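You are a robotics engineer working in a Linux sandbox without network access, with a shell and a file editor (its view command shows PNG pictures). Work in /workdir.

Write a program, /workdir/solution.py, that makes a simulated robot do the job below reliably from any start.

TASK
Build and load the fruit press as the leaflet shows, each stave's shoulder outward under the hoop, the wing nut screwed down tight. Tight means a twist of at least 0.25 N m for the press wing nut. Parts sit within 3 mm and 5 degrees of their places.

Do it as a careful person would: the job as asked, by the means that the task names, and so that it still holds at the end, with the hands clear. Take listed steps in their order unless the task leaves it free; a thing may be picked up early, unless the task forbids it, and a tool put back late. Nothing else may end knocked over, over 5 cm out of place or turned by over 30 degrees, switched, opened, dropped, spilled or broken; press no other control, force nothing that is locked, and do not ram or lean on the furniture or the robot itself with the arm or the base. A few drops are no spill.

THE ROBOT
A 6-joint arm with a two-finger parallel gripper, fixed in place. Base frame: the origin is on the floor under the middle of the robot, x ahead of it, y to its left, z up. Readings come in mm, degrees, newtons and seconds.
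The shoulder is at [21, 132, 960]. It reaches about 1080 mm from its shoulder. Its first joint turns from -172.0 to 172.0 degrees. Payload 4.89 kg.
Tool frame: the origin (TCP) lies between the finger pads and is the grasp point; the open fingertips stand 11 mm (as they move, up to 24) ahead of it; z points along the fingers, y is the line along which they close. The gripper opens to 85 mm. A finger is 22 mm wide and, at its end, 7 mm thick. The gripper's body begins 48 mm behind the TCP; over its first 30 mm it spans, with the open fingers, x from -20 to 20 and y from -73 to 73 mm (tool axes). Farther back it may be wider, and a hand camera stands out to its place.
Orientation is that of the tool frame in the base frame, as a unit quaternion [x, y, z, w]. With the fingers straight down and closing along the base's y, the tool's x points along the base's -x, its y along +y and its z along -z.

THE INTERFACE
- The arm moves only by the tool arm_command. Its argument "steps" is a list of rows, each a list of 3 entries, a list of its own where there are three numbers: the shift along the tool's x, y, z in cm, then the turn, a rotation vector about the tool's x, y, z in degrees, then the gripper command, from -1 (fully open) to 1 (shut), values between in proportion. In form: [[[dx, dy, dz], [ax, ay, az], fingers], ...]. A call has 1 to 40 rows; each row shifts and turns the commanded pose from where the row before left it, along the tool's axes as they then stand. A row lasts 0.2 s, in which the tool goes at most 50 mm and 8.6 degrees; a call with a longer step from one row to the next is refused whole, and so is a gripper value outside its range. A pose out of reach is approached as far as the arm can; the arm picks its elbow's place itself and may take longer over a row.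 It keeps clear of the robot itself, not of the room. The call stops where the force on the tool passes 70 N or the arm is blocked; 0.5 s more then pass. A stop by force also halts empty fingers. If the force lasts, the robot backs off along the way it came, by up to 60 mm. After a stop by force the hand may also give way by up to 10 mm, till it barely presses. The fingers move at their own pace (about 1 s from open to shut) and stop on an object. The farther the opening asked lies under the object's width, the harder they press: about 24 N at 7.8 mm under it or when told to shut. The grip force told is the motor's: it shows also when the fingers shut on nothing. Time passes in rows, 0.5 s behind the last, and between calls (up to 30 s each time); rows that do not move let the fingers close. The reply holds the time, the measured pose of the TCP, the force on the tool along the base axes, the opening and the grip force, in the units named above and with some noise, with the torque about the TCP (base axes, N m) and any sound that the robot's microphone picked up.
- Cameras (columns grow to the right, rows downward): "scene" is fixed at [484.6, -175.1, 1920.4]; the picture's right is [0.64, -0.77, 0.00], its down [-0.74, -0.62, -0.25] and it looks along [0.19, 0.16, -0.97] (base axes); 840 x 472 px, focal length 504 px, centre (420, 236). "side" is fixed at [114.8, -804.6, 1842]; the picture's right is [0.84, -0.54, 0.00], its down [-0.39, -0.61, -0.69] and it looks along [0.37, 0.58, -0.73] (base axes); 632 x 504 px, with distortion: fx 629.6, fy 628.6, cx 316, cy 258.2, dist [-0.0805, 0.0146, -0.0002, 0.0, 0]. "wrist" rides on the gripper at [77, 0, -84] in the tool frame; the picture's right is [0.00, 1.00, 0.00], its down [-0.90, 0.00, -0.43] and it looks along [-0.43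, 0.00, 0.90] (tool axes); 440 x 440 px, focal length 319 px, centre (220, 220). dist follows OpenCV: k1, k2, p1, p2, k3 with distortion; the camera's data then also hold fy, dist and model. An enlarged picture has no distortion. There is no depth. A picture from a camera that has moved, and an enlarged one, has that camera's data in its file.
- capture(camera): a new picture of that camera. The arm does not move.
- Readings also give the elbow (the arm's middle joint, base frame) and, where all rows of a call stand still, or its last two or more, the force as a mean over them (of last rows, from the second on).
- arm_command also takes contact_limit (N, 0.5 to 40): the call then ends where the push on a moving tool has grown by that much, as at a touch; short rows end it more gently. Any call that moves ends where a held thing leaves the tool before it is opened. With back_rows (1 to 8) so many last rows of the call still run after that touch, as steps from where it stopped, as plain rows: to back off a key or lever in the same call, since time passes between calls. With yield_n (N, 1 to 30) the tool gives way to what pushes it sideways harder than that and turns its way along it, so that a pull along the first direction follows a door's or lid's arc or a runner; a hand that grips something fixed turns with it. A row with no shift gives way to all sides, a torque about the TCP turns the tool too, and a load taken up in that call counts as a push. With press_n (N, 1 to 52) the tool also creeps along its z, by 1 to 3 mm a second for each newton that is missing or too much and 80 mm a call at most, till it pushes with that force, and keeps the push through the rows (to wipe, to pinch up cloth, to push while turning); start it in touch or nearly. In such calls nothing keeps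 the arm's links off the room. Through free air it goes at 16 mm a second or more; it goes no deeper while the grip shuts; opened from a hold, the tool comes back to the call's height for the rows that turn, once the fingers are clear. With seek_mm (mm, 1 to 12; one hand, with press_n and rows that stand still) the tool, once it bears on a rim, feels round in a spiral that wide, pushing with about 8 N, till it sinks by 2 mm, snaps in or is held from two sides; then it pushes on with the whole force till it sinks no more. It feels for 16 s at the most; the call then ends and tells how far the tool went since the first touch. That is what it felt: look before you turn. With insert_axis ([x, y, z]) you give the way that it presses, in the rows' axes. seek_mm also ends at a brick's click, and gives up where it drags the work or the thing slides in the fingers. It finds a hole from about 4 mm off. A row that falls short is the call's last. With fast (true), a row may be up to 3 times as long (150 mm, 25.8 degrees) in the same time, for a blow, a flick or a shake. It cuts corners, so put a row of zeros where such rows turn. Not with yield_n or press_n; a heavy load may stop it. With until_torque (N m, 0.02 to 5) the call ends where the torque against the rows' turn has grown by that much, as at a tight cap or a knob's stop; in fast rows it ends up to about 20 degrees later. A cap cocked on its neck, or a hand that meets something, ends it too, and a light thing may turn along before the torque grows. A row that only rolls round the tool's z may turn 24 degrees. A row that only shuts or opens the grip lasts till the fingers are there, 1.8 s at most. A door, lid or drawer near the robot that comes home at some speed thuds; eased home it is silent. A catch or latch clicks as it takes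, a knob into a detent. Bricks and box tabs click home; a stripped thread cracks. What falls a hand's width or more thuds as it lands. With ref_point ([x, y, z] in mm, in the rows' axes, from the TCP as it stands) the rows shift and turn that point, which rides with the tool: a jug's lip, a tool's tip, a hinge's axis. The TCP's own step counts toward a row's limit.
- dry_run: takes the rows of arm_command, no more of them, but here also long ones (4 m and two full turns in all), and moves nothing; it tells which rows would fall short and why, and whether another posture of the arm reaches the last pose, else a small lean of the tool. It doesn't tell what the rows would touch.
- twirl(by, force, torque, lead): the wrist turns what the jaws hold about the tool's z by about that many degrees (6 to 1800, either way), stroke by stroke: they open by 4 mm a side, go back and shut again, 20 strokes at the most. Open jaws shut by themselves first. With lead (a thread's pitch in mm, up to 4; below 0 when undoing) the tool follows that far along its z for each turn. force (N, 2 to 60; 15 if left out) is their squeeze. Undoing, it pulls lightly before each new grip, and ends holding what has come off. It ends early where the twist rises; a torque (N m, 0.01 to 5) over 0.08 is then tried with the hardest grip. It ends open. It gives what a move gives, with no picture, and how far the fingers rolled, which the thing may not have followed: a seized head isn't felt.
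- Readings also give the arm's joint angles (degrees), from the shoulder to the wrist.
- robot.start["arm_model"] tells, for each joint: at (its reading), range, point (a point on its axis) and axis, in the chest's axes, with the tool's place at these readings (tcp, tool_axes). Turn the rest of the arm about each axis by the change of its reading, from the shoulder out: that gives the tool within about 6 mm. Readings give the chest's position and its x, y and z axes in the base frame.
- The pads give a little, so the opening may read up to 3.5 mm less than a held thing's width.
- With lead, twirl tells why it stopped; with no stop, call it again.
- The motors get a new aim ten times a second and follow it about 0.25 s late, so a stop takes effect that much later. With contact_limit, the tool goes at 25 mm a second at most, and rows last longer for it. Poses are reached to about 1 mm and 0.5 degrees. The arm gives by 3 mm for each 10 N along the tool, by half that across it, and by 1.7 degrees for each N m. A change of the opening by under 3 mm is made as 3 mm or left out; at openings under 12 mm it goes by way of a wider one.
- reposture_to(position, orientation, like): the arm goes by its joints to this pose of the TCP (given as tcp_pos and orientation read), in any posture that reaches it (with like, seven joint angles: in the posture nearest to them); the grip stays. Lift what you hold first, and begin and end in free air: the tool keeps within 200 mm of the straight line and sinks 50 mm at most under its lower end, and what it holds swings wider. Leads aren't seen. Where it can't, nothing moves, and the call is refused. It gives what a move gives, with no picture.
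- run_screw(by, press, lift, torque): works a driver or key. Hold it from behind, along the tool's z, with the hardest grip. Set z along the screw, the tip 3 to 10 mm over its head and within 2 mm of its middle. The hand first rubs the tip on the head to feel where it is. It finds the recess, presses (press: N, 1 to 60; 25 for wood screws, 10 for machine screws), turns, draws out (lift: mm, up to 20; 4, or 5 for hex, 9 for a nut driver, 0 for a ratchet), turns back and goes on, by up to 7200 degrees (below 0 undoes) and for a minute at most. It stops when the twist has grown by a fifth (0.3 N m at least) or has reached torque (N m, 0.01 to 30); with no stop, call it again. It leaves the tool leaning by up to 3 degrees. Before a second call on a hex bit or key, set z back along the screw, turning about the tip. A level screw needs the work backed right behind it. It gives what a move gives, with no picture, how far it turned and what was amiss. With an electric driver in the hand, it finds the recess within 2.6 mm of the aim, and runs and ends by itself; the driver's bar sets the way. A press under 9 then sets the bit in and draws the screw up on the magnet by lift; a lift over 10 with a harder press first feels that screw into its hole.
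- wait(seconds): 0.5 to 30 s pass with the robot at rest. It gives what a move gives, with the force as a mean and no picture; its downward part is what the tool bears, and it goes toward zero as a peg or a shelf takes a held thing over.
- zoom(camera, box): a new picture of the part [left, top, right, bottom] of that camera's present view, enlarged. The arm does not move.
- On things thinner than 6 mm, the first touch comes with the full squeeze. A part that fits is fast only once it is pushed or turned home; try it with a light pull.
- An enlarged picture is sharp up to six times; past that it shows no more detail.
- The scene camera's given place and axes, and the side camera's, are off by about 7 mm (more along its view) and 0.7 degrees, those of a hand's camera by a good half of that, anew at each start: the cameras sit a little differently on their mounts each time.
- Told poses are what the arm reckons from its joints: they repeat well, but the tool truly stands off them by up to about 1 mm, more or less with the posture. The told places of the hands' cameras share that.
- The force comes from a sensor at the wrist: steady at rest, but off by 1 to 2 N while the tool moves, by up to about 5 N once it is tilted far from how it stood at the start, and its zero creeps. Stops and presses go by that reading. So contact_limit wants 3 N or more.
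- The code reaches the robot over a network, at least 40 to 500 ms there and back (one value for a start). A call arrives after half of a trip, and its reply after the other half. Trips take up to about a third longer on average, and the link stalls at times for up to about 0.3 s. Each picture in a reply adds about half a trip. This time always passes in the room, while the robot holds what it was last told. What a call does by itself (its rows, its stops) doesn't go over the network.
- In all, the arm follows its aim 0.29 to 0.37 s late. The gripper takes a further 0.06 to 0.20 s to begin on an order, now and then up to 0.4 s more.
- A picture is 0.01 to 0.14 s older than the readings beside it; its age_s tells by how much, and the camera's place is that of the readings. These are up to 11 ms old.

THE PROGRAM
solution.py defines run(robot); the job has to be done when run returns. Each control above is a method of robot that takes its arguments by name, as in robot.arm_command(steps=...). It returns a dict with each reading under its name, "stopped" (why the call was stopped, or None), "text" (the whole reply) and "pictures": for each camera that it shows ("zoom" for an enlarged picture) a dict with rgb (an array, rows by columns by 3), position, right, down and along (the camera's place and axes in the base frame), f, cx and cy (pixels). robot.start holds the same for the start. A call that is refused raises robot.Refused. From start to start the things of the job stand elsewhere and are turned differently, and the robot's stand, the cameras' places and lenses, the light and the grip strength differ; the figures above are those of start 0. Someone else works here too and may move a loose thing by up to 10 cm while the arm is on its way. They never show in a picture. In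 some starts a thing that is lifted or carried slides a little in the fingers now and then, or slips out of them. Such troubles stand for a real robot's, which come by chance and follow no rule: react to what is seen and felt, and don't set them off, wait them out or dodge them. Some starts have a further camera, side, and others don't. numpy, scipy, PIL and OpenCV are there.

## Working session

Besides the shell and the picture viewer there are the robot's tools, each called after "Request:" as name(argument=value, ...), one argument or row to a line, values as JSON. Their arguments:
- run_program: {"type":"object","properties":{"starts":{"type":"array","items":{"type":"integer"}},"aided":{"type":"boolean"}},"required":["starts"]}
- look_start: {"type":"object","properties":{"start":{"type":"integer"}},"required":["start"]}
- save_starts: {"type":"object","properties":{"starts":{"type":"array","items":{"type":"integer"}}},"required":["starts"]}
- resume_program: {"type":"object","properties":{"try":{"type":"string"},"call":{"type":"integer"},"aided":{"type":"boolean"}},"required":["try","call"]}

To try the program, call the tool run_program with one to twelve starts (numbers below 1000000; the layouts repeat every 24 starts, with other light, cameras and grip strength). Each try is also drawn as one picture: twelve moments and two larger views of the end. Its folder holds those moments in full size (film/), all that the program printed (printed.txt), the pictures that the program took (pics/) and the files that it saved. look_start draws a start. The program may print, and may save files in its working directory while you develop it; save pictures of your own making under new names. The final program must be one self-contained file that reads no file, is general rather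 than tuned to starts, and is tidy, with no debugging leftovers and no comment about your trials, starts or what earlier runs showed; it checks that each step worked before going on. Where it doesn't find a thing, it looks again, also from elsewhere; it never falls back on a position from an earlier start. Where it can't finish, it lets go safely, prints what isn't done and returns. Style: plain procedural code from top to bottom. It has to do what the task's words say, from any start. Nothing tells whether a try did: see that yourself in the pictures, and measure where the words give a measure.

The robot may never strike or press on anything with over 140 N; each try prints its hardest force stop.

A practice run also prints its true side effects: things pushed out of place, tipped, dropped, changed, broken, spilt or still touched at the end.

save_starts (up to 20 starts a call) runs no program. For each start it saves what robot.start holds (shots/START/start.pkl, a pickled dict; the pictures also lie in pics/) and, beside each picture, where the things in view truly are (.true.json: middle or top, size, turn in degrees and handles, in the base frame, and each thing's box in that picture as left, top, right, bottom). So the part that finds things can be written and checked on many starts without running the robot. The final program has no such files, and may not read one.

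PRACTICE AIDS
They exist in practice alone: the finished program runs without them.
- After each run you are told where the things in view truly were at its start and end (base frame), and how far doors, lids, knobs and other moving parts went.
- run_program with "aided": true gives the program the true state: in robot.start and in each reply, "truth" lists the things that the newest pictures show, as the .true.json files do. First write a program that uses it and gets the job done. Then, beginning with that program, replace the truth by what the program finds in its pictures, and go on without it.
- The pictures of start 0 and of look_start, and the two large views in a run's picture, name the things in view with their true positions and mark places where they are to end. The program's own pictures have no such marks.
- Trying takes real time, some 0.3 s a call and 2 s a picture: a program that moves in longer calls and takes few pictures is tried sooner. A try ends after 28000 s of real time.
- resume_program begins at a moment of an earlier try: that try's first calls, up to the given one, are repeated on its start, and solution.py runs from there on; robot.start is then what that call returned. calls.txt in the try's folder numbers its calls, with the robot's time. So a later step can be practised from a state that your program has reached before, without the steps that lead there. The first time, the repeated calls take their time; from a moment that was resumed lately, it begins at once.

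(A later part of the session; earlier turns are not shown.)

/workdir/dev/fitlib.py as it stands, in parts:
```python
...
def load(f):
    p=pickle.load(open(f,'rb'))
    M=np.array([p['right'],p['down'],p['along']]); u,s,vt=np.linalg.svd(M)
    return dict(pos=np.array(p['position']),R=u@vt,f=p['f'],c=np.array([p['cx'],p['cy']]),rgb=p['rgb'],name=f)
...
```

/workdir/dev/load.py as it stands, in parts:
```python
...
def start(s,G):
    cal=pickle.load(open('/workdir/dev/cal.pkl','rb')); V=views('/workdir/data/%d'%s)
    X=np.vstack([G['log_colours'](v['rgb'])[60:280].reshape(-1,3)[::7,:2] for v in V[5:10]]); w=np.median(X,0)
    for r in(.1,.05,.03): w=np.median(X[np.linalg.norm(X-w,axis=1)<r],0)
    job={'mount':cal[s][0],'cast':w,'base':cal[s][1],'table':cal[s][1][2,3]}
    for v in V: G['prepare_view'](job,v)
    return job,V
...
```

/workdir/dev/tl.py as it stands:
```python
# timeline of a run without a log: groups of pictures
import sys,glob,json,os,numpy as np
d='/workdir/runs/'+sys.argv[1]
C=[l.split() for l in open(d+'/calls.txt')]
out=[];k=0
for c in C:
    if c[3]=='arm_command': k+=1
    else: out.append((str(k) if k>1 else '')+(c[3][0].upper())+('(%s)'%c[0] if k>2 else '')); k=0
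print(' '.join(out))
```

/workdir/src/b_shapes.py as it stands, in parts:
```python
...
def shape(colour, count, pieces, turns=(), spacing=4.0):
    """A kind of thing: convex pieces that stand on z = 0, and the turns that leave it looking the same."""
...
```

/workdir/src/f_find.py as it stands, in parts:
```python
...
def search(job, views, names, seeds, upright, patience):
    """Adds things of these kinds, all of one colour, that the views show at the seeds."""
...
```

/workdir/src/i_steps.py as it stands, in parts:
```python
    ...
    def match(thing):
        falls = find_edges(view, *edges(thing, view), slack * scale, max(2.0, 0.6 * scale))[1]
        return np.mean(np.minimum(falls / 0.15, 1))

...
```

```bash
cd /workdir; cp dev/final_076.py solution.py; cat > dev/pm.py <<'E'
import sys,glob,cv2,json,numpy as np,os
d='/workdir/runs/'+sys.argv[1]; ims=[]
for a in sys.argv[2:]:
    lo,_,hi=a.partition('-'); lo=int(lo); hi=int(hi or lo)
    for f in sorted(glob.glob(d+'/pics/*.png')):
        n=int(os.path.basename(f).split('_')[0])
        if lo<=n<=hi:
            im=cv2.resize(cv2.imread(f),(300,300)); p=json.load(open(f[:-3]+'json'))['position']
            cv2.putText(im,'%d %d,%d,%d'%(n,*p),(3,16),0,.55,(0,0,255),2); ims.append(im)
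while len(ims)%6: ims.append(np.zeros((300,300,3),np.uint8))
cv2.imwrite('/workdir/m1.png',np.vstack([np.hstack(ims[i:i+6]) for i in range(0,len(ims),6)]))
E
python dev/pm.py 076_start19 93-157; ./lr 077_start19 88 22 170
```

```text
#89 STEP the pulp bundles True
#93 I [534. 198.] bo92 st91 st82 st87 st88 st89 
#100 TAKE False board [534.1 198. 739.7][179.3 0. -0.] s0.92 grip [-0.7 -24.9 25.8][-90. 15. -180.] w43 -> 0 w 65.5
#104 I [733. 436.] bo90 
#110 TAKE True board [732.4 435.4 739.7][-179.2 -0.1 -0.] s0.91 grip [-0.7 -24.9 25.8][-90. 15. 180.] w43 -> 0 w 43.7
#126 I [534. 198.] st88 bo89 st87 st92 st89 st89 
#130 I [586. 270.] bo86 st83 st73 
#136 TAKE True board [586.3 269.8 739.7][-179.1 0.1 -0.] s0.87 grip [-0.7 -24.9 25.8][-90. 15. -180.] w43 -> 1 w 43.7
#147 STEP the boards True
#151 I [771. -18.] st92 st73 st91 st84 
#157 TAKE True stave [770.7 -17.7 739.7][87.3 0.1 0.] s0.93 grip [-1.8 0. 105.5][90. 0. 180.] w10 -> 1 w 10.1
#168 I [662. 39.] st76 st88 st86 st85 st88 st92 
#174 TAKE True stave [662.9 38.9 739.7][30. -0.2 0.] s0.76 grip [-1.8 0. 105.5][90. 0. 180.] w10 -> 0 w 10.1
#185 I [715. 38.] st88 st90 st87 st92 st88 
#191 TAKE True stave [714.8 37.1 739.7][79. -0.1 0.] s0.89 grip [-1.8 0. 105.5][90. 0. 180.] w10 -> 9 w 10.1
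#206 I [571. 37.] st81 st88 st91 st88 st73 
#210 I [619. 106.] st92 st86 st82 st85 st81 
#216 TAKE True stave [618.9 105.5 739.7][56.2 0.3 0.] s0.93 grip [-1.8 0. 105.5][90. 0. 180.] w10 -> 8 w 10.1
#227 I [506. 96.] st91 st88 st90 st86 
#233 TAKE True stave [505.6 95. 739.7][56.1 -0.1 -0.] s0.91 grip [-1.8 0. 105.5][90. 0. 180.] w10 -> 7 w 10.1
#234 !! stopped in row 5: the held thing left the tool [517.6, 99.5, 890.6] w 0.0
#236 carry False 2.3s [505. 93. 891.]
```

View /workdir/m1.png

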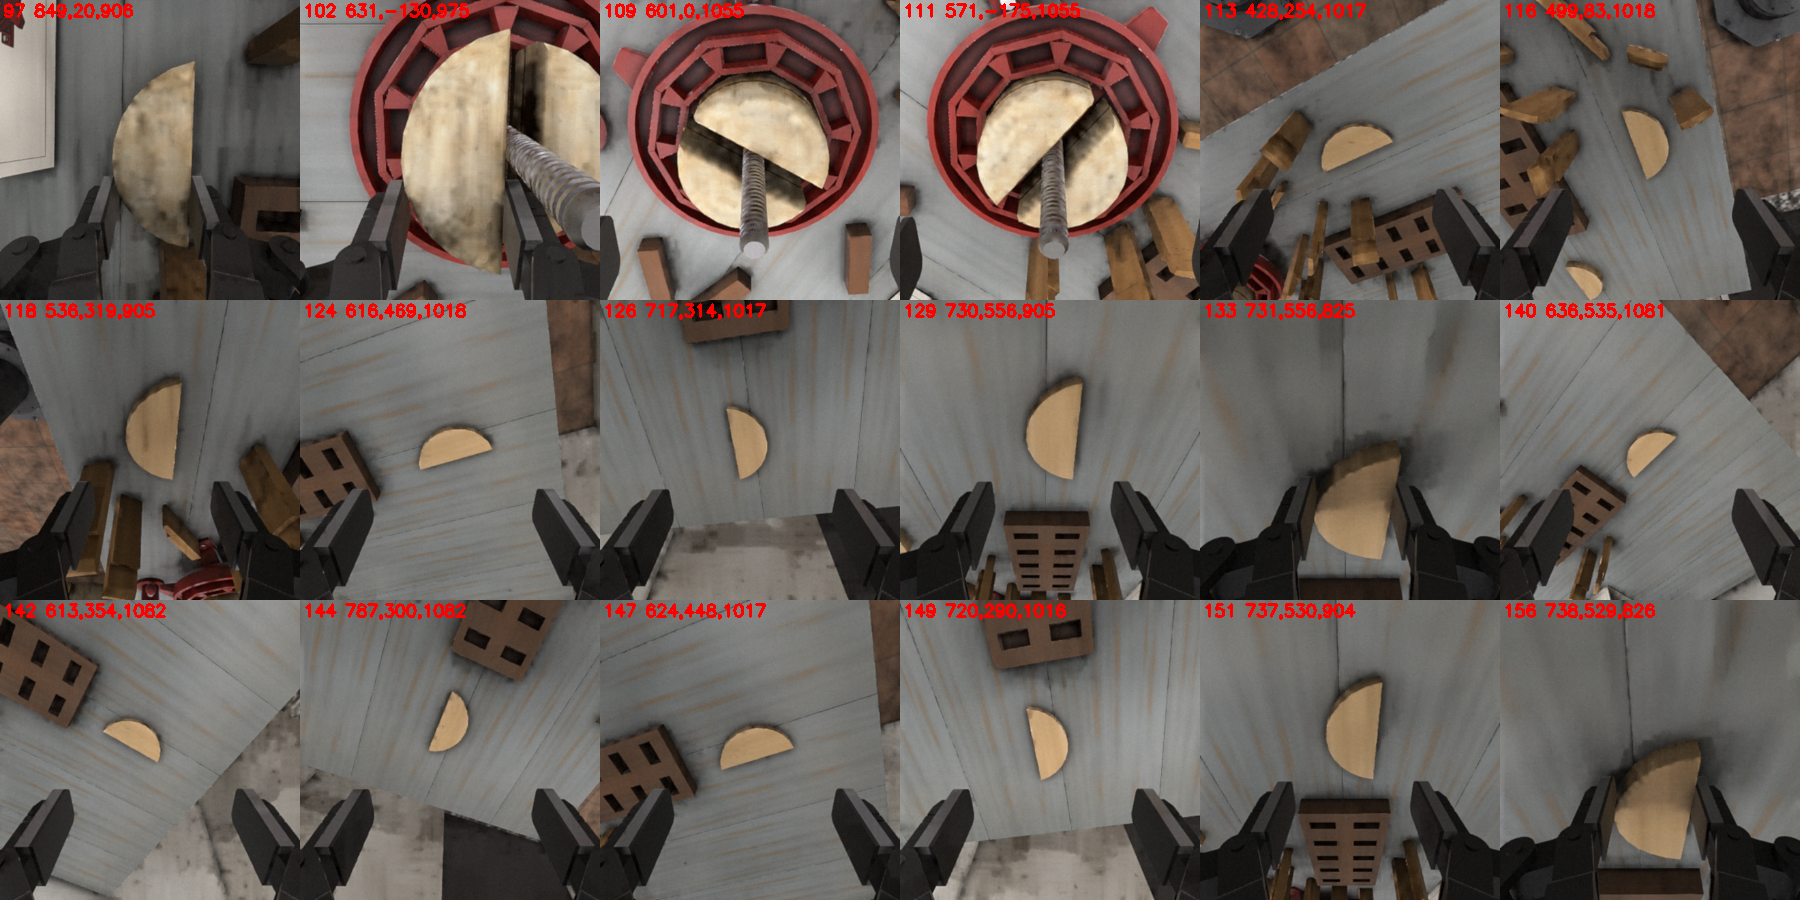

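```bash
cd /workdir; cat > dev/pm.py <<'E'
# montage of a run's pictures by call number
import sys,glob,cv2,json,numpy as np,os
d='/workdir/runs/'+sys.argv[1]; ims=[]
C=[l.split() for l in open(d+'/calls.txt')]
P=[int(c[0]) for c in C if c[3] in('capture','zoom')]
F=[f for f in sorted(glob.glob(d+'/pics/*.png'),key=lambda f:int(os.path.basename(f).split('_')[0])) if not os.path.basename(f).startswith('000')]
print(len(P),len(F))
W=int(os.environ.get('W',8)); S=int(os.environ.get('S',240))
for a in sys.argv[2:]:
    lo,_,hi=a.partition('-'); lo=int(lo); hi=int(hi or lo)
    for n,f in zip(P,F):
        if lo<=n<=hi:
            im=cv2.resize(cv2.imread(f),(S,S)); p=json.load(open(f[:-3]+'json'))['position']
            cv2.putText(im,'%d %d,%d,%d'%(n,*p),(3,16),0,.55,(0,0,255),2); ims.append(im)
while len(ims)%W: ims.append(np.zeros((S,S,3),np.uint8))
cv2.imwrite('/workdir/m1.png',np.vstack([np.hstack(ims[i:i+W]) for i in range(0,len(ims),W)]))
E
python dev/pm.py 076_start19 278-315 341-357 380-403; awk '{t=$2; if ($4=="arm_command") printf "%s:%.1f ", $1, t-p; p=t}' runs/076_start19/calls.txt | tr ' ' '\n' | awk -F: '$1>=94 && $1<=420' | tr '\n' ' '
```

```text
186 186
94:8.1 96:1.5 97:2.3 98:2.2 99:4.1 101:4.2 103:7.8 105:1.5 106:2.6 107:2.3 109:3.1 110:1.1 111:4.2 112:1.9 113:3.3 115:3.5 117:3.6 119:6.3 121:4.2 123:8.1 125:1.8 126:2.5 127:2.4 129:9.4 130:6.4 132:1.2 133:2.1 134:1.5 135:2.5 136:5.5 138:4.2 140:4.1 142:4.2 144:4.7 146:4.2 148:8.4 150:1.5 151:2.3 152:2.2 154:9.5 155:1.7 156:5.5 158:1.2 159:2.1 160:1.3 161:2.3 162:3.8 164:4.2 166:5.7 168:4.1 170:4.5 172:1.8 173:2.3 174:1.5 176:4.0 177:1.9 179:2.4 180:3.9 181:1.3 182:2.3 183:2.7 185:4.3 187:6.5 189:1.6 190:2.5 191:1.5 193:6.5 194:2.5 196:2.2 197:3.3 198:1.3 199:2.5 200:2.8 202:4.2 204:4.6 206:1.7 207:2.4 208:1.7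 210:6.7 211:2.5 213:2.4 214:3.8 215:1.5 216:2.3 217:3.1 219:3.8 221:4.2 223:4.2 225:8.2 227:4.2 229:5.7 231:1.6 232:2.3 233:1.7 235:8.8 236:2.5 238:2.4 239:3.9 240:1.3 241:2.3 242:5.3 244:4.2 246:5.4 248:1.8 249:2.5 250:1.7 252:11.1 253:1.3 254:2.5 256:2.4 257:3.9 258:1.3 259:2.4 260:6.3 262:4.2 264:7.6 266:1.7 267:2.4 268:1.7 270:6.0 271:2.5 273:2.2 274:3.7 275:1.3 276:2.5 277:6.0 279:4.3 281:5.9 283:1.6 284:2.3 285:1.7 287:11.6 288:2.1 289:2.5 290:3.0 292:3.6 294:3.6 296:10.0 298:3.6 300:4.0 302:3.6 304:7.6 306:4.3 308:9.3 309:0.9 311:1.7 312:2.3 313:1.8 315:5.1 316:2.6 318:2.4 319:3.4 320:1.4 321:2.5 322:4.9 324:4.2 326:3.9 328:1.8 329:2.3 330:1.5 332:10.0 333:1.7 334:2.5 336:2.4 337:3.2 338:1.4 339:2.5 340:2.7 342:3.8 344:4.2 346:4.2 348:5.8 350:1.6 351:2.5 352:1.7 354:2.2 355:6.4 356:2.6 358:1.2 359:2.2 360:1.5 361:2.3 362:4.3 364:4.2 366:8.6 368:1.8 369:2.5 370:1.7 372:6.4 373:2.6 375:2.2 376:4.0 377:1.3 378:2.3 379:3.6 381:3.6 383:4.0 385:3.6 387:12.1 388:2.5 390:1.6 391:2.5 392:1.5 394:2.4 395:4.8 396:2.0 398:1.4 399:1.3 400:1.5 401:2.3 402:7.2 404:4.2 406:5.6 408:1.8 409:2.5 410:1.7 412:11.4 413:1.5 414:2.5 416:2.4 417:3.9 418:1.3 419:2.5 420:5.3 
```

View /workdir/m1.png

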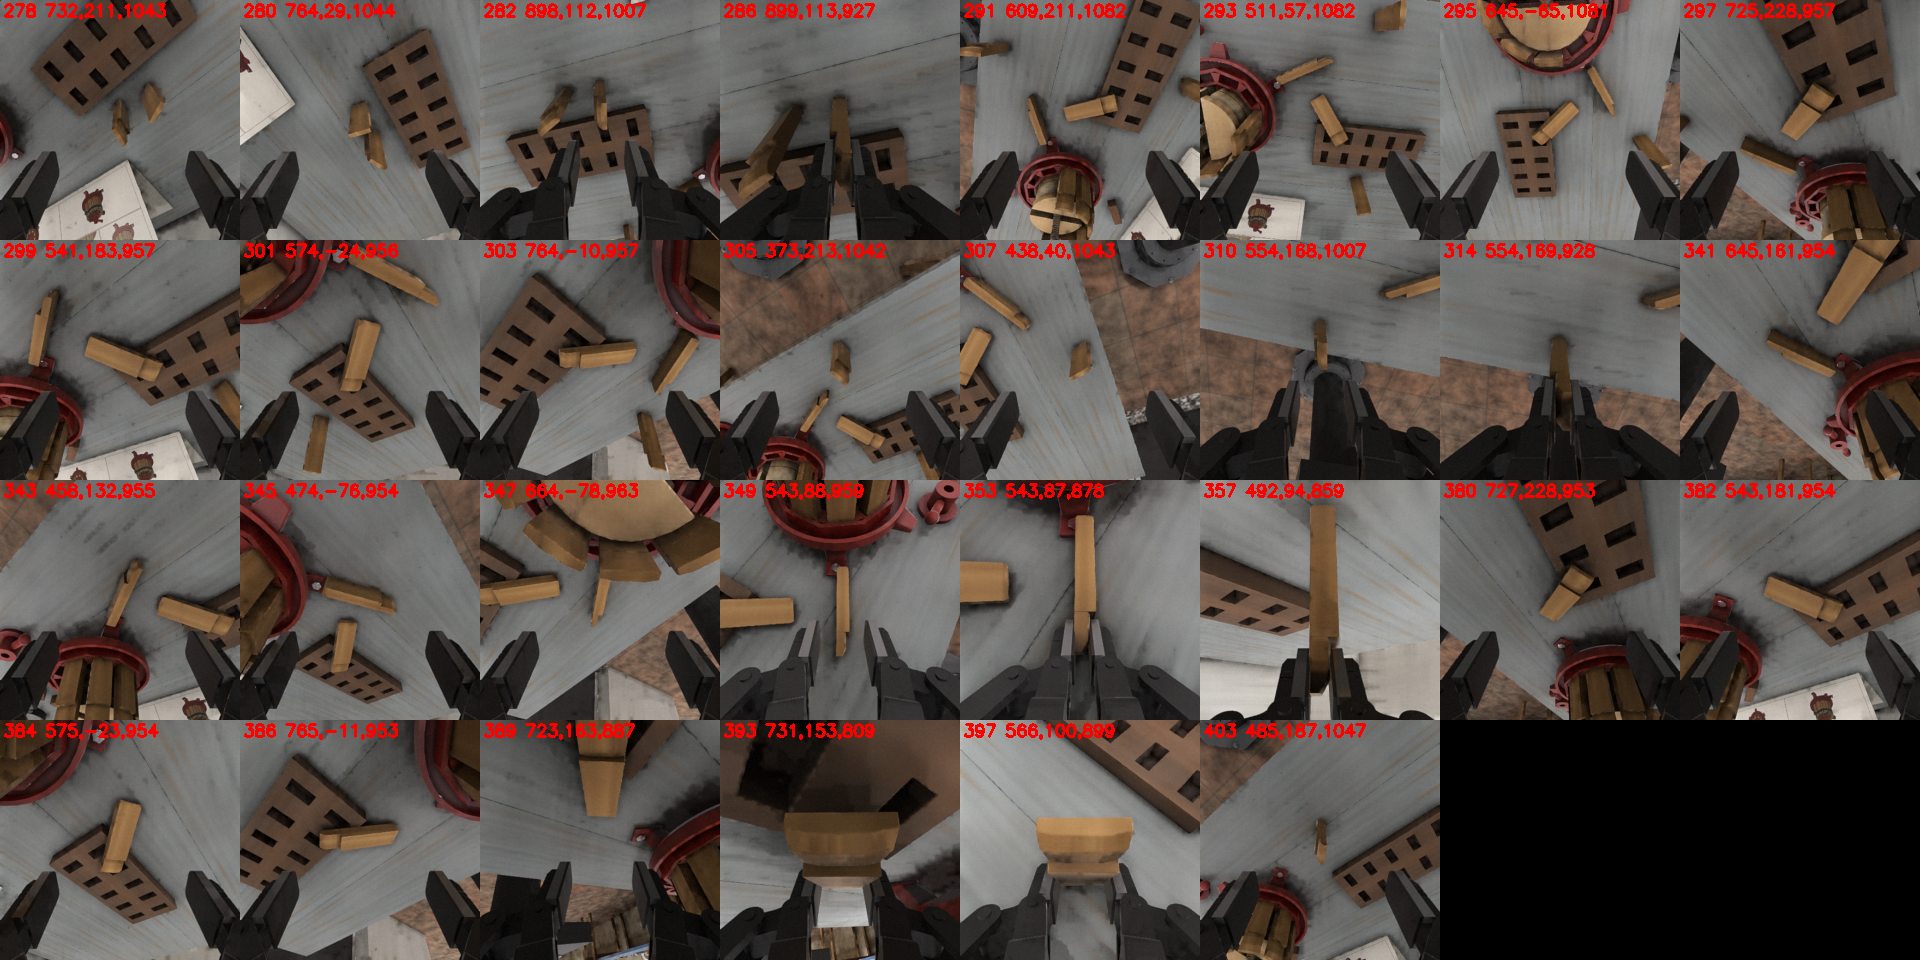

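```bash
cd /workdir; cat > solution.py <<'E'
def run(robot):
    print(robot.start["text"][:900])
    robot.capture(camera="wrist"); robot.capture(camera="scene")
E
```

```text
(no output)
```

Request:
resume_program(
  try="076_start19",
  call=287,
  aided=true,
)

```text
start 19: the program ran to its end; ended at 678 s after 2 calls; force stops 1, the hardest at 70 N; side effects: none; picture: runs/078_start19/film.png
truly, at the start (base frame, mm): oak stave middle [635.0, 165.0, 792.0], turned 167.0 degrees; oak stave middle [715.0, 38.0, 792.0], turned 80.0 degrees; oak stave middle [506.0, 96.0, 792.0], turned 58.0 degrees; oak stave middle [663.0, 39.0, 792.0], turned 32.0 degrees; oak stave middle [824.0, 134.0, 792.0], turned 78.0 degrees; oak stave middle [830.0, 191.0, 792.0], turned 26.0 degrees; oak stave middle [571.0, 37.0, 755.0], turned -150.0 degrees; oak stave middle [771.0, -18.0, 792.0], turned 88.0 degrees; oak stave middle [619.0, 106.0, 792.0], turned 57.0 degrees; oak stave middle [479.0, 154.0, 792.0], turned 104.0 degrees; pulp bundle middle [509.0, 1.0, 771.0], turned -11.0 degrees; half-moon board middle [534.0, 198.0, 747.0], turned 179.0 degrees; pulp bundle middle [849.0, 49.0, 771.0], turned 2.0 degrees; half-moon board middle [733.0, 436.0, 747.0], turned -179.0 degrees; press block middle [834.0, -181.0, 751.0], turned 125.0 degrees; press block middle [661.0, -303.0, 751.0], turned -54.0 degrees
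truly, at the end (base frame, mm): oak stave middle [660.0, -36.0, 834.0], turned 90.0 degrees; oak stave middle [721.0, -120.0, 834.0], turned -18.0 degrees; oak stave middle [660.0, -164.0, 834.0], turned -90.0 degrees; oak stave middle [721.0, -81.0, 834.0], turned 18.0 degrees; oak stave middle [665.0, 97.0, 765.0], turned -179.0 degrees; oak stave middle [830.0, 191.0, 792.0], turned 26.0 degrees; oak stave middle [571.0, 37.0, 755.0], turned -150.0 degrees; oak stave middle [697.0, -48.0, 834.0], turned 54.0 degrees; oak stave middle [698.0, -152.0, 834.0], turned -54.0 degrees; oak stave middle [479.0, 154.0, 792.0], turned 104.0 degrees; pulp bundle middle [660.0, -71.0, 813.0], turned 90.0 degrees; half-moon board middle [661.0, -131.0, 851.0], turned -90.0 degrees; pulp bundle middle [659.0, -130.0, 813.0], turned -90.0 degrees; half-moon board middle [661.0, -69.0, 851.0], turned 90.0 degrees; press block middle [834.0, -181.0, 751.0], turned 125.0 degrees; press block middle [661.0, -303.0, 751.0], turned -54.0 degrees
time_s: 677.4
tcp_pos: [645.1, 67.5, 866.2]
orientation: [0.489, 0.872, -0.006, 0.003]
ft_force: [0.7, -0.4, 0.0]
wrist_torque: [0.06, 0.07, -0.03]
grip_width: 10.1
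finger_force: 0.1
joint angles: [-6.3, 23.0, 0.0, 105.3, 128.3, 90.7, 52.4]
elbow: [226.0, -10.9, 1351.0]
joints allow a turn about the tool's z of: [120.0, -220.0]
chest position: [0.0, -0.0, 960.1]
chest axes: [[1.0, 0.0, -0.0003], [0.0, 1.0, 0.0], [0.0003, 0.0, 1.0]]
stops so far: 1, the hardest at 70 N
stopped in row 40: the force on the tool passed its limit at 70 N (the readings are from after the stop); the commanded pose is now the measured one
```

```bash
cd /workdir; cp dev/final_076.py solution.py; ls runs/078_start19/pics | tail -5
```

```text
332_wrist.json
332_wrist.png
333_scene.json
333_scene.png
```

```bash
cd /workdir; ls runs/078_start19/pics | wc -l; python - <<'E'
import cv2,numpy as np
a=cv2.imread('runs/078_start19/pics/332_wrist.png'); b=cv2.imread('runs/078_start19/pics/333_scene.png')
import glob
print(sorted(glob.glob('runs/078_start19/pics/*.png'))[:8])
cv2.imwrite('m1.png',np.hstack([cv2.resize(a,(708,708)),cv2.resize(b,None,fx=1.5,fy=1.5)]))
E
sed -n 270,290p runs/076_start19/calls.txt | tr '\n' ';'; grep -E "TAKE.*\[82[34]\." -A4 runs/077_start19/log.txt | cut -c1-200
```

```text
4
['runs/078_start19/pics/332_wrist.png', 'runs/078_start19/pics/333_scene.png']
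270 631.6 s arm_command;271 634.1 s arm_command;272 634.2 s zoom;273 636.4 s arm_command;274 640.1 s arm_command;275 641.4 s arm_command;276 643.9 s arm_command;277 649.9 s arm_command;278 649.9 s capture;279 654.2 s arm_command;280 654.2 s capture;281 660.1 s arm_command;282 660.1 s capture;283 661.7 s arm_command;284 664.0 s arm_command;285 665.7 s arm_command;286 665.8 s capture;287 677.4 s arm_command;288 679.5 s arm_command;289 682.0 s arm_command;290 685.0 s arm_command;#288 t669 TAKE True stave [824.4 134.  739.7][75.8 -0.1  0. ] s0.83 f0.89 v2.0 grip [ -1.8   0.  105.5][-90.   0. 180.] w10 o32 c4.5 -> 3 w 10.1
#291 t687   carry True 2.7s [606. -26. 915.]
#292 t687   borne True st 0.96 f0.98 v0.51 held
#292 t687   held st [ 0. -0. -0.][-0.  0.  0.] w 10.1 err [ 1.  -0.6  1. ] 0 0 
#294 t693   lower True [-0.4 -0.2  0.4]
```

View /workdir/m1.png

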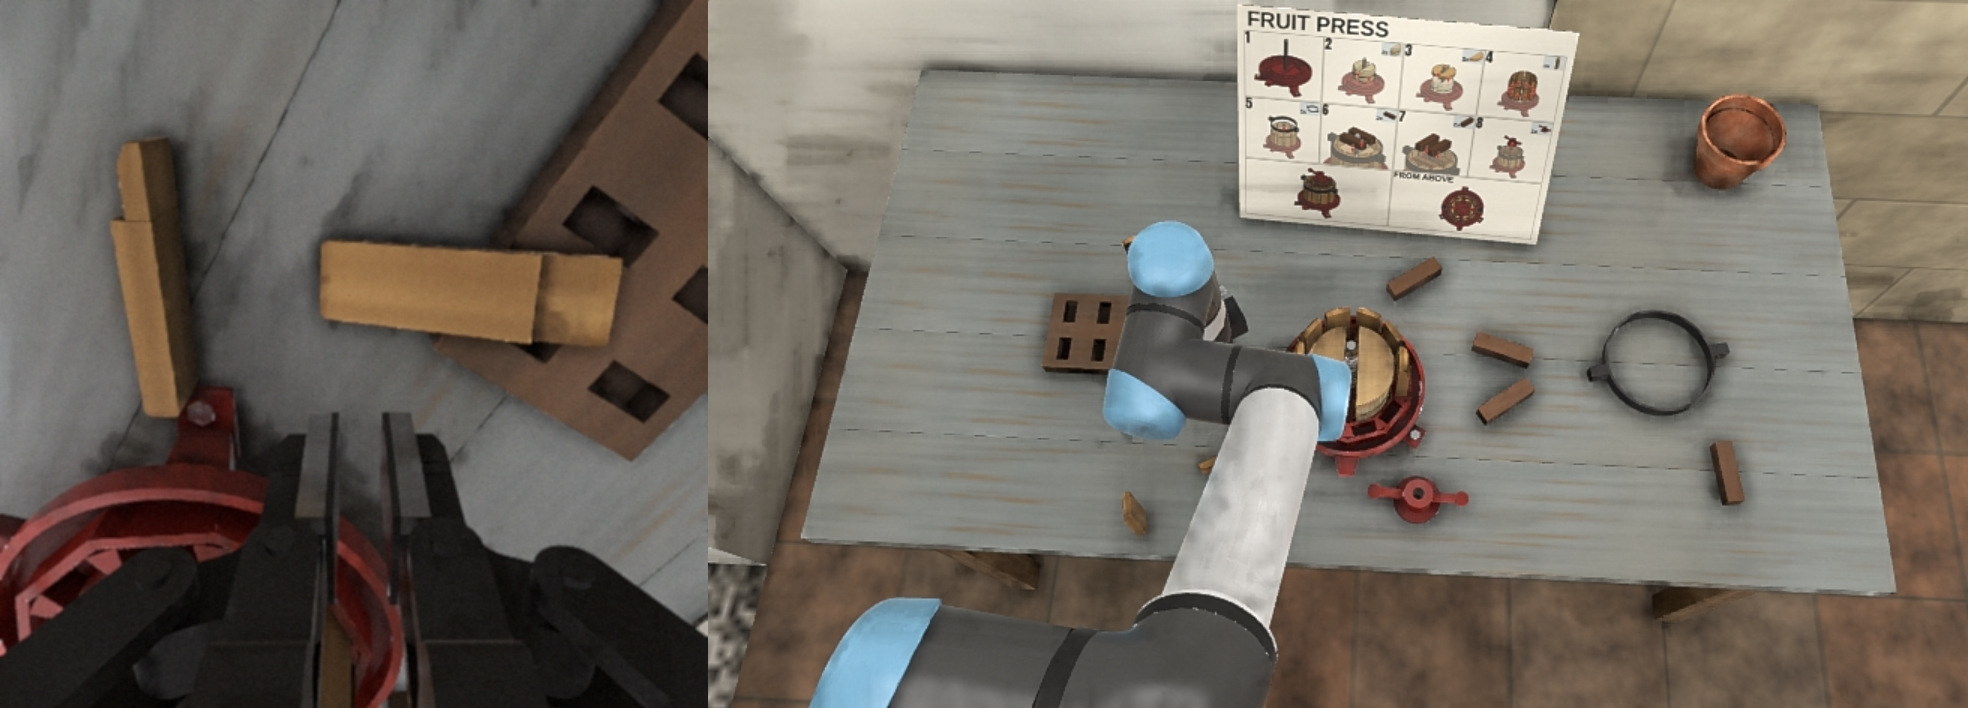

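```bash
cd /workdir; for s in 16 17 18 21 22 23 136 137; do echo "== $s"; python dev/tl.py 076_start$s | sed -e 's/^2C C C Z Z Z Z Z Z Z Z C C C C C C C C C C C C //' -E -e 's/C C C 3C\([0-9]+\) 2Z 5Z\([0-9]+\) Z /p /g; s/C C 3C\([0-9]+\) (2Z|3Z\([0-9]+\)) 5C\([0-9]+\) /s /g' 2>/dev/null || true; done
```

```text
== 16
p p C C C C C 3C(103) 3Z(107) 5Z(113) Z C s C C 3C(142) 3Z(146) 5Z(152) Z C s s s s s s s s s C C 3C(317) 2Z 5Z(326) Z Z Z C C C 3C(342) 2Z 6Z(352) Z p p C C C 6C(409) C C 3C(417) 3Z(421) 5Z(427) Z C C C 3C(439) 3Z(443) 5Z(449) Z C C C 3C(461) 2Z
== 17
p p p p Z Z Z Z 2C 4C(147) 2Z 5C(156) C C 3C(164) 5C(170) C C p C s s s s s s s s s C C 3C(361) 3Z(365) 5Z(371) Z Z Z C C C 3C(387) 2Z 6Z(397) Z p p C C C 3C(451) 3Z(455) 5Z(461) Z p C C C 3C(494) 2Z
== 18
C C C C C 3C(61) 3Z(65) 5Z(71) Z C s C C 3C(101) 2Z 5Z(110) Z p p C s s s s s s s C C 6C(286) C C s C C 6C(318) s s C C 6C(363) C C 6C(374) C C C C C 6C(391) C C 3C(399) 2Z 3Z(406) 3Z(410) 5Z(416) Z Z Z C C C 3C(432) 2Z 6Z(442) Z p p p p C C C 3C(538) 2Z
== 21
p p p C C C 3C(120) 3Z(124) 5Z(130) Z C s s s s s s s s s s C C 3C(312) 3Z(316) 5Z(322) Z Z Z C C C 3C(338) 2Z 6Z(348) Z p p C C C C 2C 3C(407) 2Z 5Z(416) Z p C C C 3C(449) 2Z
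== 22
p C C C 3C(78) 3Z(82) 5Z(88) Z p C C C 6C(124) C p C s s C C C C s s C C C C s s C C 3C(275) 2Z 3Z(282) 5C(288) C C 3C(296) 3Z(300) 3Z(304) 5C(310) C C C 7C(324) C C C C C s C C C C 3C(364) 5C(370) C C C C C s s C C s C C s C C 3C(465) 5C(471) C C C C C s C C s C C 3C(527) 2Z 5Z(536) Z Z Z C s C C 3C(569) 3Z(573) 6Z(580) Z p p p p C C C 3C(676) 3Z(680)
== 23
C C C 3C(57) 4Z(62) 5Z(68) Z C C C 3C(80) 3Z(84) 5Z(90) Z p p C s s s s s s s s C C 3C(282) 5C(288) C C C C C C C C C 3C(310) 2Z 3Z(317) 5C(323) C C s C C C 2C 3C(358) 2Z 5C(367) C C 3C(375) 2Z 5Z(384) Z Z Z C C C 3C(400) 2Z 6Z(410) Z C C C 3C(422) 5C(428) C C C C p C C C 3C(467) 5C(473) C C p p p C C C 3C(550) 2Z
== 136
p p C C C C C 3C(103) 3Z(107) 5Z(113) Z C s C C 3C(142) 3Z(146) 5Z(152) Z C s s s s s s s s s C C 3C(318) 2Z 5Z(327) Z Z Z C C C 3C(343) 2Z 6Z(353) Z p p p C C C 3C(428) 3Z(432) 5Z(438) Z C C C 3C(450) 2Z
== 137
p p p p C s s C C 3C(175) 2Z 3Z(182) 5C(188) s s s s s s C C 3C(300) 3Z(304) 5Z(310) Z Z Z C C C 3C(326) 2Z 6Z(336) Z p p Z Z Z Z C C C 3C(398) 3Z(402) 5Z(408) Z p C C C 3C(441) 2Z
```

```bash
cd /workdir; export S=220 W=4; python dev/pm.py 076_start17 164-174; cp m1.png /tmp/a1.png; python dev/pm.py 076_start22 364-374 465-475; cp m1.png /tmp/a2.png; python dev/pm.py 076_start23 282-292 422-432 467-477; cp m1.png /tmp/a3.png; python dev/pm.py 076_start18 278-286 310-318 355-363 365-374 383-391 399-410; cp m1.png /tmp/a4.png; python - <<'E'
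import cv2,numpy as np
L=np.vstack([cv2.imread('/tmp/a%d.png'%k) for k in (1,2,3)]); R=cv2.imread('/tmp/a4.png')
h=max(len(L),len(R)); pad=lambda a:np.vstack([a,np.zeros((h-len(a),a.shape[1],3),np.uint8)])
cv2.imwrite('/workdir/m1.png',np.hstack([pad(L),np.full((h,10,3),255,np.uint8),pad(R)]))
E
```

```text
166 166
230 230
187 187
179 179
```

View /workdir/m1.png

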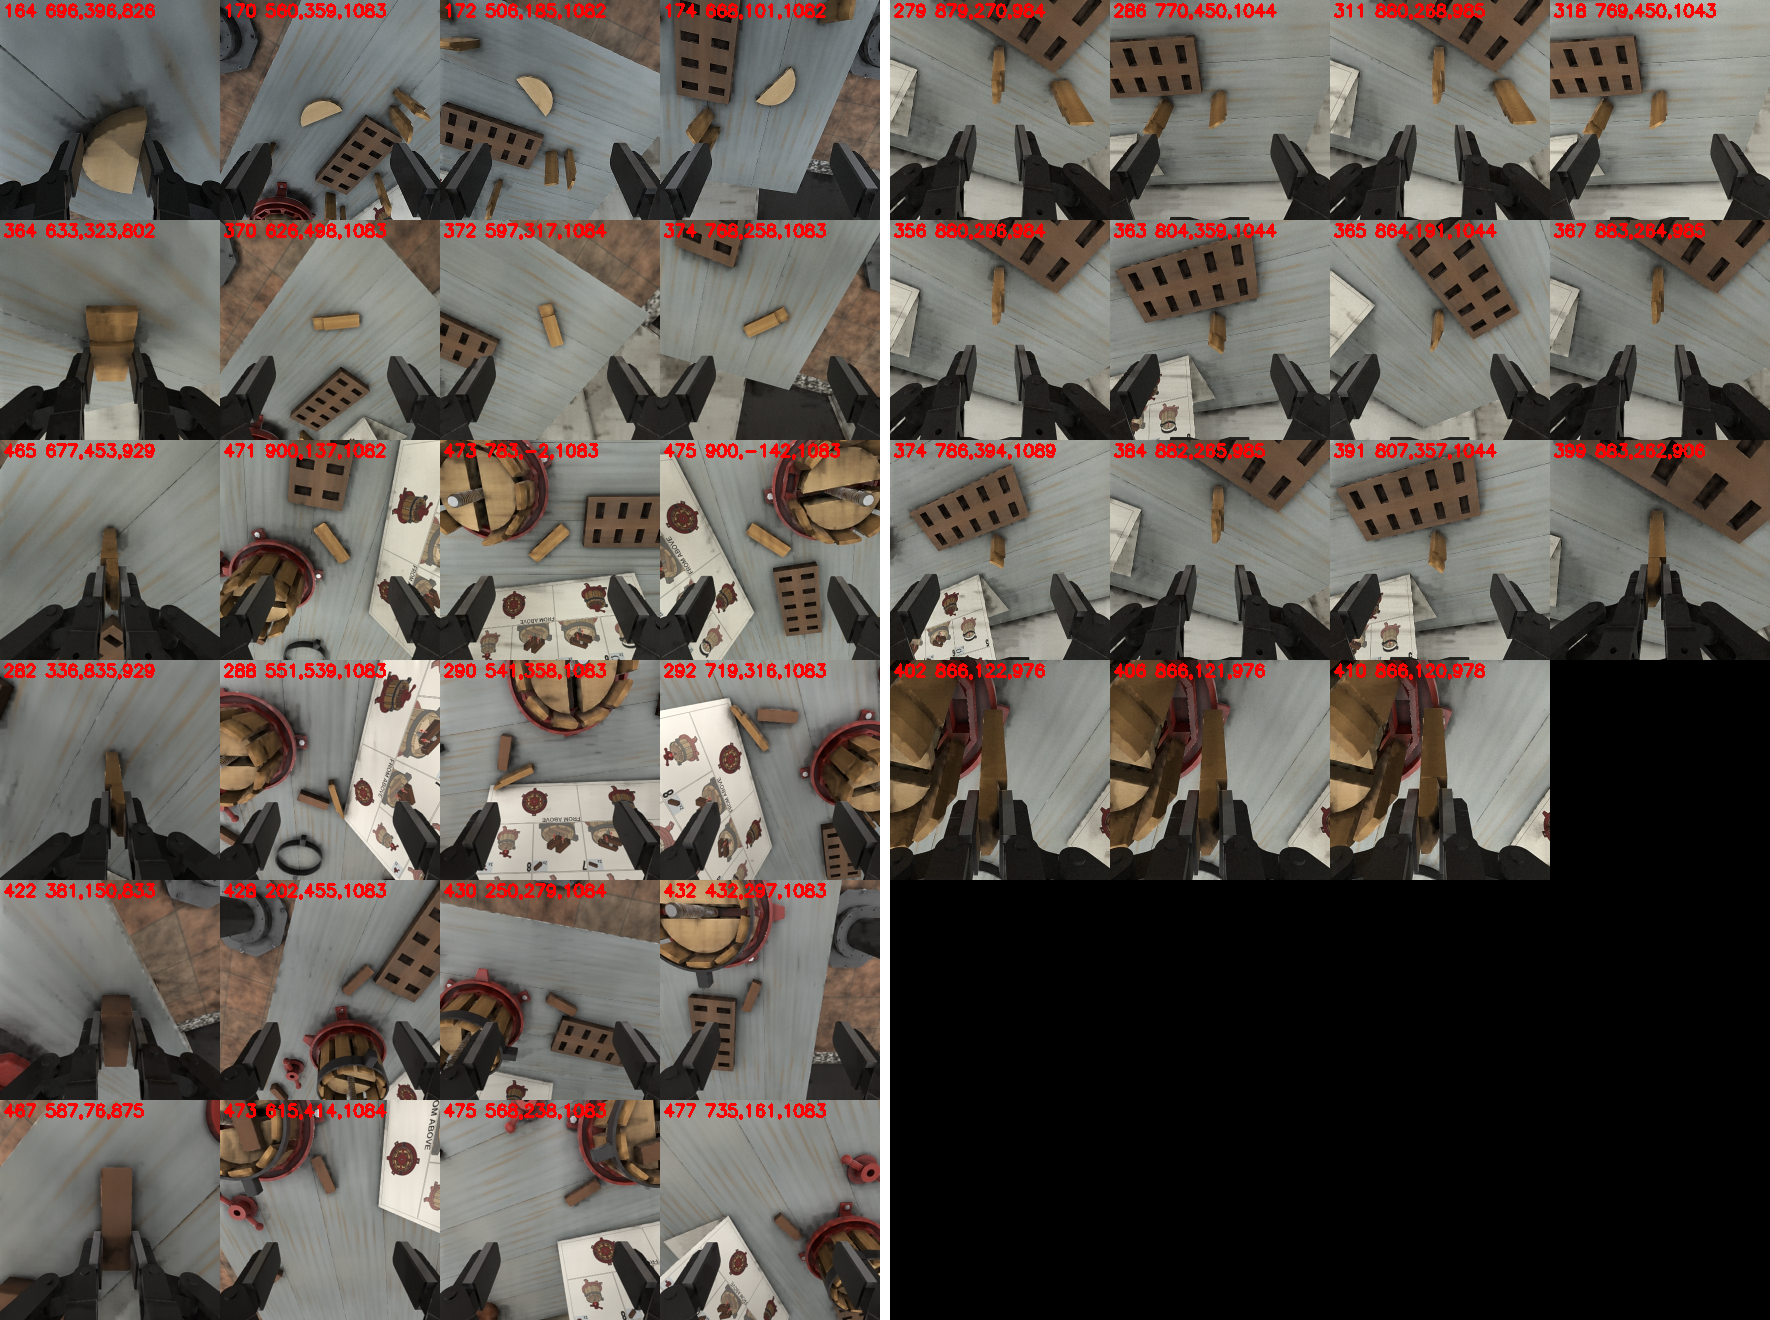

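```bash
cd /workdir; cat > solution.py <<'E'
def run(robot):
    print(robot.start["text"][:700])
    robot.capture(camera="wrist"); robot.zoom(camera="wrist", box=[110, 150, 330, 370])
E
awk '{t=$2; if ($1>=275 && $1<=400) printf "%s%s:%.1f ", substr($4,1,1), $1, t-p; p=t}' runs/076_start18/calls.txt; echo; python - <<'E'
import json,glob,os
d='/workdir/runs/076_start18'
C=[l.split() for l in open(d+'/calls.txt')]
P=[int(c[0]) for c in C if c[3] in('capture','zoom')]
F=sorted(glob.glob(d+'/pics/*.json'),key=lambda f:int(os.path.basename(f).split('_')[0]))
for n,f in zip(P,F):
    if n in (279,311,356,367,384,395,399): j=json.load(open(f)); print(n,j['position'],j['right'],j['along'])
E
```

```text
c275:0.3 a276:3.5 c277:0.3 a278:3.7 c279:0.3 a280:1.9 a281:2.6 a282:1.9 a283:1.7 a284:2.1 a285:3.4 c286:0.3 a287:3.3 c288:0.2 a289:5.9 c290:0.2 a291:4.6 c292:0.3 a293:5.7 c294:0.2 a295:2.1 a296:2.5 a297:1.9 c298:0.3 a299:8.1 a300:2.9 z301:0.2 a302:2.7 a303:3.9 a304:1.5 a305:2.5 a306:3.7 c307:0.3 a308:3.5 c309:0.3 a310:3.5 c311:0.2 a312:2.0 a313:2.5 a314:1.9 a315:1.7 a316:2.4 a317:3.4 c318:0.2 a319:3.5 c320:0.2 a321:6.1 c322:0.3 a323:1.9 a324:2.5 a325:1.9 c326:0.5 a327:4.3 a328:2.7 z329:0.3 a330:1.5 a331:2.6 a332:1.8 a333:2.6 a334:3.4 c335:0.3 a336:4.5 c337:0.3 a338:8.0 c339:0.3 a340:1.9 a341:2.6 a342:1.8 c343:0.3 a344:6.6 a345:2.8 z346:0.3 a347:2.7 a348:3.9 a349:1.5 a350:2.6 a351:3.5 c352:0.3 a353:3.5 c354:0.3 a355:3.7 c356:0.3 a357:2.1 a358:2.5 a359:1.7 a360:1.8 a361:2.4 a362:3.6 c363:0.3 a364:3.5 c365:0.3 a366:4.0 c367:0.3 a368:2.1 a369:2.7 a370:1.7 a371:1.7 a372:2.4 a373:3.9 c374:0.3 a375:3.6 c376:0.3 a377:3.6 c378:0.4 a379:5.2 c380:0.3 a381:3.7 c382:0.2 a383:3.6 c384:0.3 a385:2.1 a386:2.5 a387:1.7 a388:1.7 a389:2.4 a390:3.5 c391:0.3 a392:3.6 c393:0.3 a394:3.5 c395:0.2 a396:1.9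 a397:2.5 a398:2.0 c399:0.3 a400:7.1 
279 [893.7, 112.7, 1011.5] [0.8063, -0.5914, -0.0019] [-0.1086, -0.1448, -0.9835]
311 [693.7, 28.4, 997.0] [-0.5904, 0.8072, -0.0] [0.3478, 0.2544, -0.9024]
356 [733.7, 92.1, 997.5] [0.0021, 1.0, 0.004] [0.4284, 0.0027, -0.9036]
367 [880.5, 266.2, 984.8] [-0.5312, 0.8472, -0.0034] [0.5492, 0.3412, -0.7629]
384 [873.2, 147.9, 1089.7] [-0.8798, 0.4754, 0.0034] [0.2559, 0.4794, -0.8395]
395 [882.8, 265.1, 985.7] [-0.5268, 0.8499, -0.0021] [0.5504, 0.3393, -0.7628]
399 [807.6, 357.6, 1044.5] [0.2381, 0.9712, -0.0035] [0.5258, -0.132, -0.8403]
```

Request:
resume_program(
  try="076_start18",
  call=282,
  aided=true,
)

```text
start 18: the program ran to its end; ended at 707 s after 2 calls; force stops 0; side effects: fp stave8 is still touched; picture: runs/079_start18/film.png
truly, at the start (base frame, mm): oak stave middle [1001.0, 179.0, 792.0], turned 28.0 degrees; oak stave middle [939.0, 79.0, 792.0], turned -97.0 degrees; oak stave middle [831.0, -114.0, 792.0], turned -127.0 degrees; oak stave middle [874.0, 118.0, 792.0], turned 125.0 degrees; oak stave middle [624.0, 57.0, 792.0], turned 40.0 degrees; oak stave middle [738.0, 144.0, 792.0], turned 142.0 degrees; oak stave middle [951.0, 442.0, 792.0], turned 35.0 degrees; oak stave middle [720.0, 544.0, 792.0], turned -80.0 degrees; oak stave middle [964.0, 325.0, 792.0], turned 123.0 degrees; oak stave middle [928.0, 18.0, 792.0], turned 19.0 degrees; pulp bundle middle [628.0, 365.0, 771.0], turned 177.0 degrees; half-moon board middle [743.0, 301.0, 747.0], turned -97.0 degrees; pulp bundle middle [686.0, 112.0, 771.0], turned 2.0 degrees; half-moon board middle [737.0, 434.0, 747.0], turned -111.0 degrees; press block middle [816.0, -190.0, 751.0], turned -33.0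 degrees; press block middle [808.0, -340.0, 751.0], turned 72.0 degrees
truly, at the end (base frame, mm): oak stave middle [847.0, 52.0, 834.0], turned 53.0 degrees; oak stave middle [871.0, -19.0, 834.0], turned -18.0 degrees; oak stave middle [810.0, -64.0, 834.0], turned -90.0 degrees; oak stave middle [772.0, -52.0, 834.0], turned -126.0 degrees; oak stave middle [749.0, 20.0, 834.0], turned 162.0 degrees; oak stave middle [749.0, -20.0, 834.0], turned -162.0 degrees; oak stave middle [951.0, 442.0, 792.0], turned 35.0 degrees; oak stave middle [720.0, 544.0, 792.0], turned -80.0 degrees; oak stave middle [965.0, 323.0, 793.0], turned 122.0 degrees; oak stave middle [848.0, -52.0, 834.0], turned -54.0 degrees; pulp bundle middle [810.0, 29.0, 813.0], turned 91.0 degrees; half-moon board middle [810.0, -32.0, 851.0], turned -90.0 degrees; pulp bundle middle [810.0, -31.0, 813.0], turned -90.0 degrees; half-moon board middle [809.0, 31.0, 851.0], turned 90.0 degrees; press block middle [816.0, -190.0, 751.0], turned -33.0 degrees; press block middle [808.0, -340.0, 751.0], turned 72.0 degrees
time_s: 706.1
tcp_pos: [961.0, 321.4, 844.8]
orientation: [-0.272, 0.953, 0.033, 0.126]
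ft_force: [0.9, -0.1, -0.3]
mean force: [0.71, -0.03, -0.4]
wrist_torque: [0.02, 0.14, 0.03]
grip_width: 14.0
finger_force: 29.6
joint angles: [10.2, 70.1, 0.0, 27.3, 111.4, 84.8, -21.0]
elbow: [452.0, 78.1, 1104.9]
joints allow a turn about the tool's z of: [190.0, -150.0]
chest position: [0.0, 0.1, 959.8]
chest axes: [[1.0, 0.0, 0.0], [0.0, 1.0, 0.0], [0.0, 0.0, 1.0]]
```

```bash
cd /workdir; cp dev/final_076.py solution.py; python - <<'E'
import cv2,numpy as np,glob
F=sorted(glob.glob('runs/079_start18/pics/*.png')); print(F)
cv2.imwrite('m1.png',np.hstack([cv2.resize(cv2.imread(f),(600,600)) for f in F]))
E
```

```text
['runs/079_start18/pics/329_wrist.png', 'runs/079_start18/pics/330_zoom.png']
```

View /workdir/m1.png

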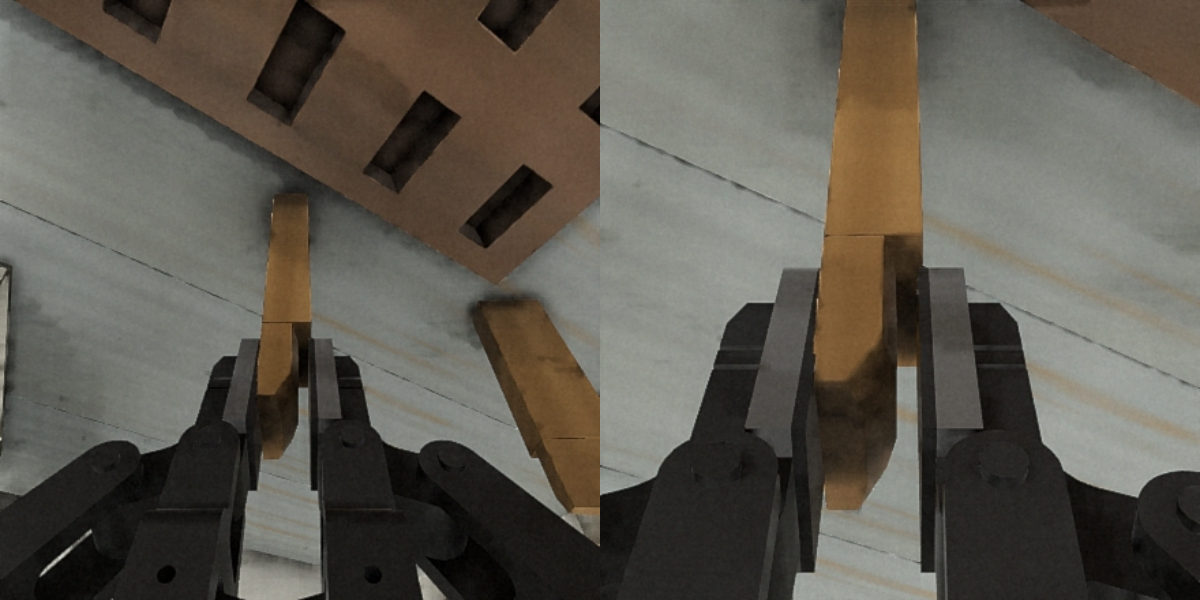

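```bash
cd /workdir; python - <<'E'
import re,glob,collections,numpy as np
S=collections.defaultdict(list)
for f in sorted(glob.glob('runs/0[4-7]*/log.txt')):
    calls={}
    for l in open(f.replace('log.txt','calls.log')):
        m=re.match(r'#(\d+) .* w([\d.]+)/',l)
        if m: calls[int(m[1])]=float(m[2])
    for l in open(f):
        m=re.search(r'#(\d+) t\d+ TAKE (\w+) stave \[([^]]*)\]\[([^]]*)\].* grip \[([^]]*)\]\[([^]]*)\] w10 .* w ([\d.]+)',l)
        if not m: continue
        g=np.array(m[5].split(),float); e=np.array(m[6].split(),float); te=np.array(m[4].split(),float)
        if abs(te[1])>10 or abs(te[2])>10: continue
        w=float(m[7]) if m[2]=='True' else calls.get(int(m[1])-2,-1)
        lean=round(abs(e[1])/15)*15; h=round(g[2]-13.5*np.cos(np.radians(lean)),0)
        S[(lean,h)].append(w)
for k in sorted(S):
    w=np.array(S[k]); print(k,len(w),'wide',np.sum((w>11.8)&(w<16)),np.sort(w[(w>11.8)&(w<16)])[:12])
E
```

```text
(0, np.float64(92.0)) 510 wide 0 []
(15, np.float64(92.0)) 28 wide 5 [13.6 13.6 13.6 13.7 13.9]
(15, np.float64(94.0)) 2 wide 0 []
(30, np.float64(95.0)) 13 wide 0 []
(45, np.float64(94.0)) 6 wide 0 []
```

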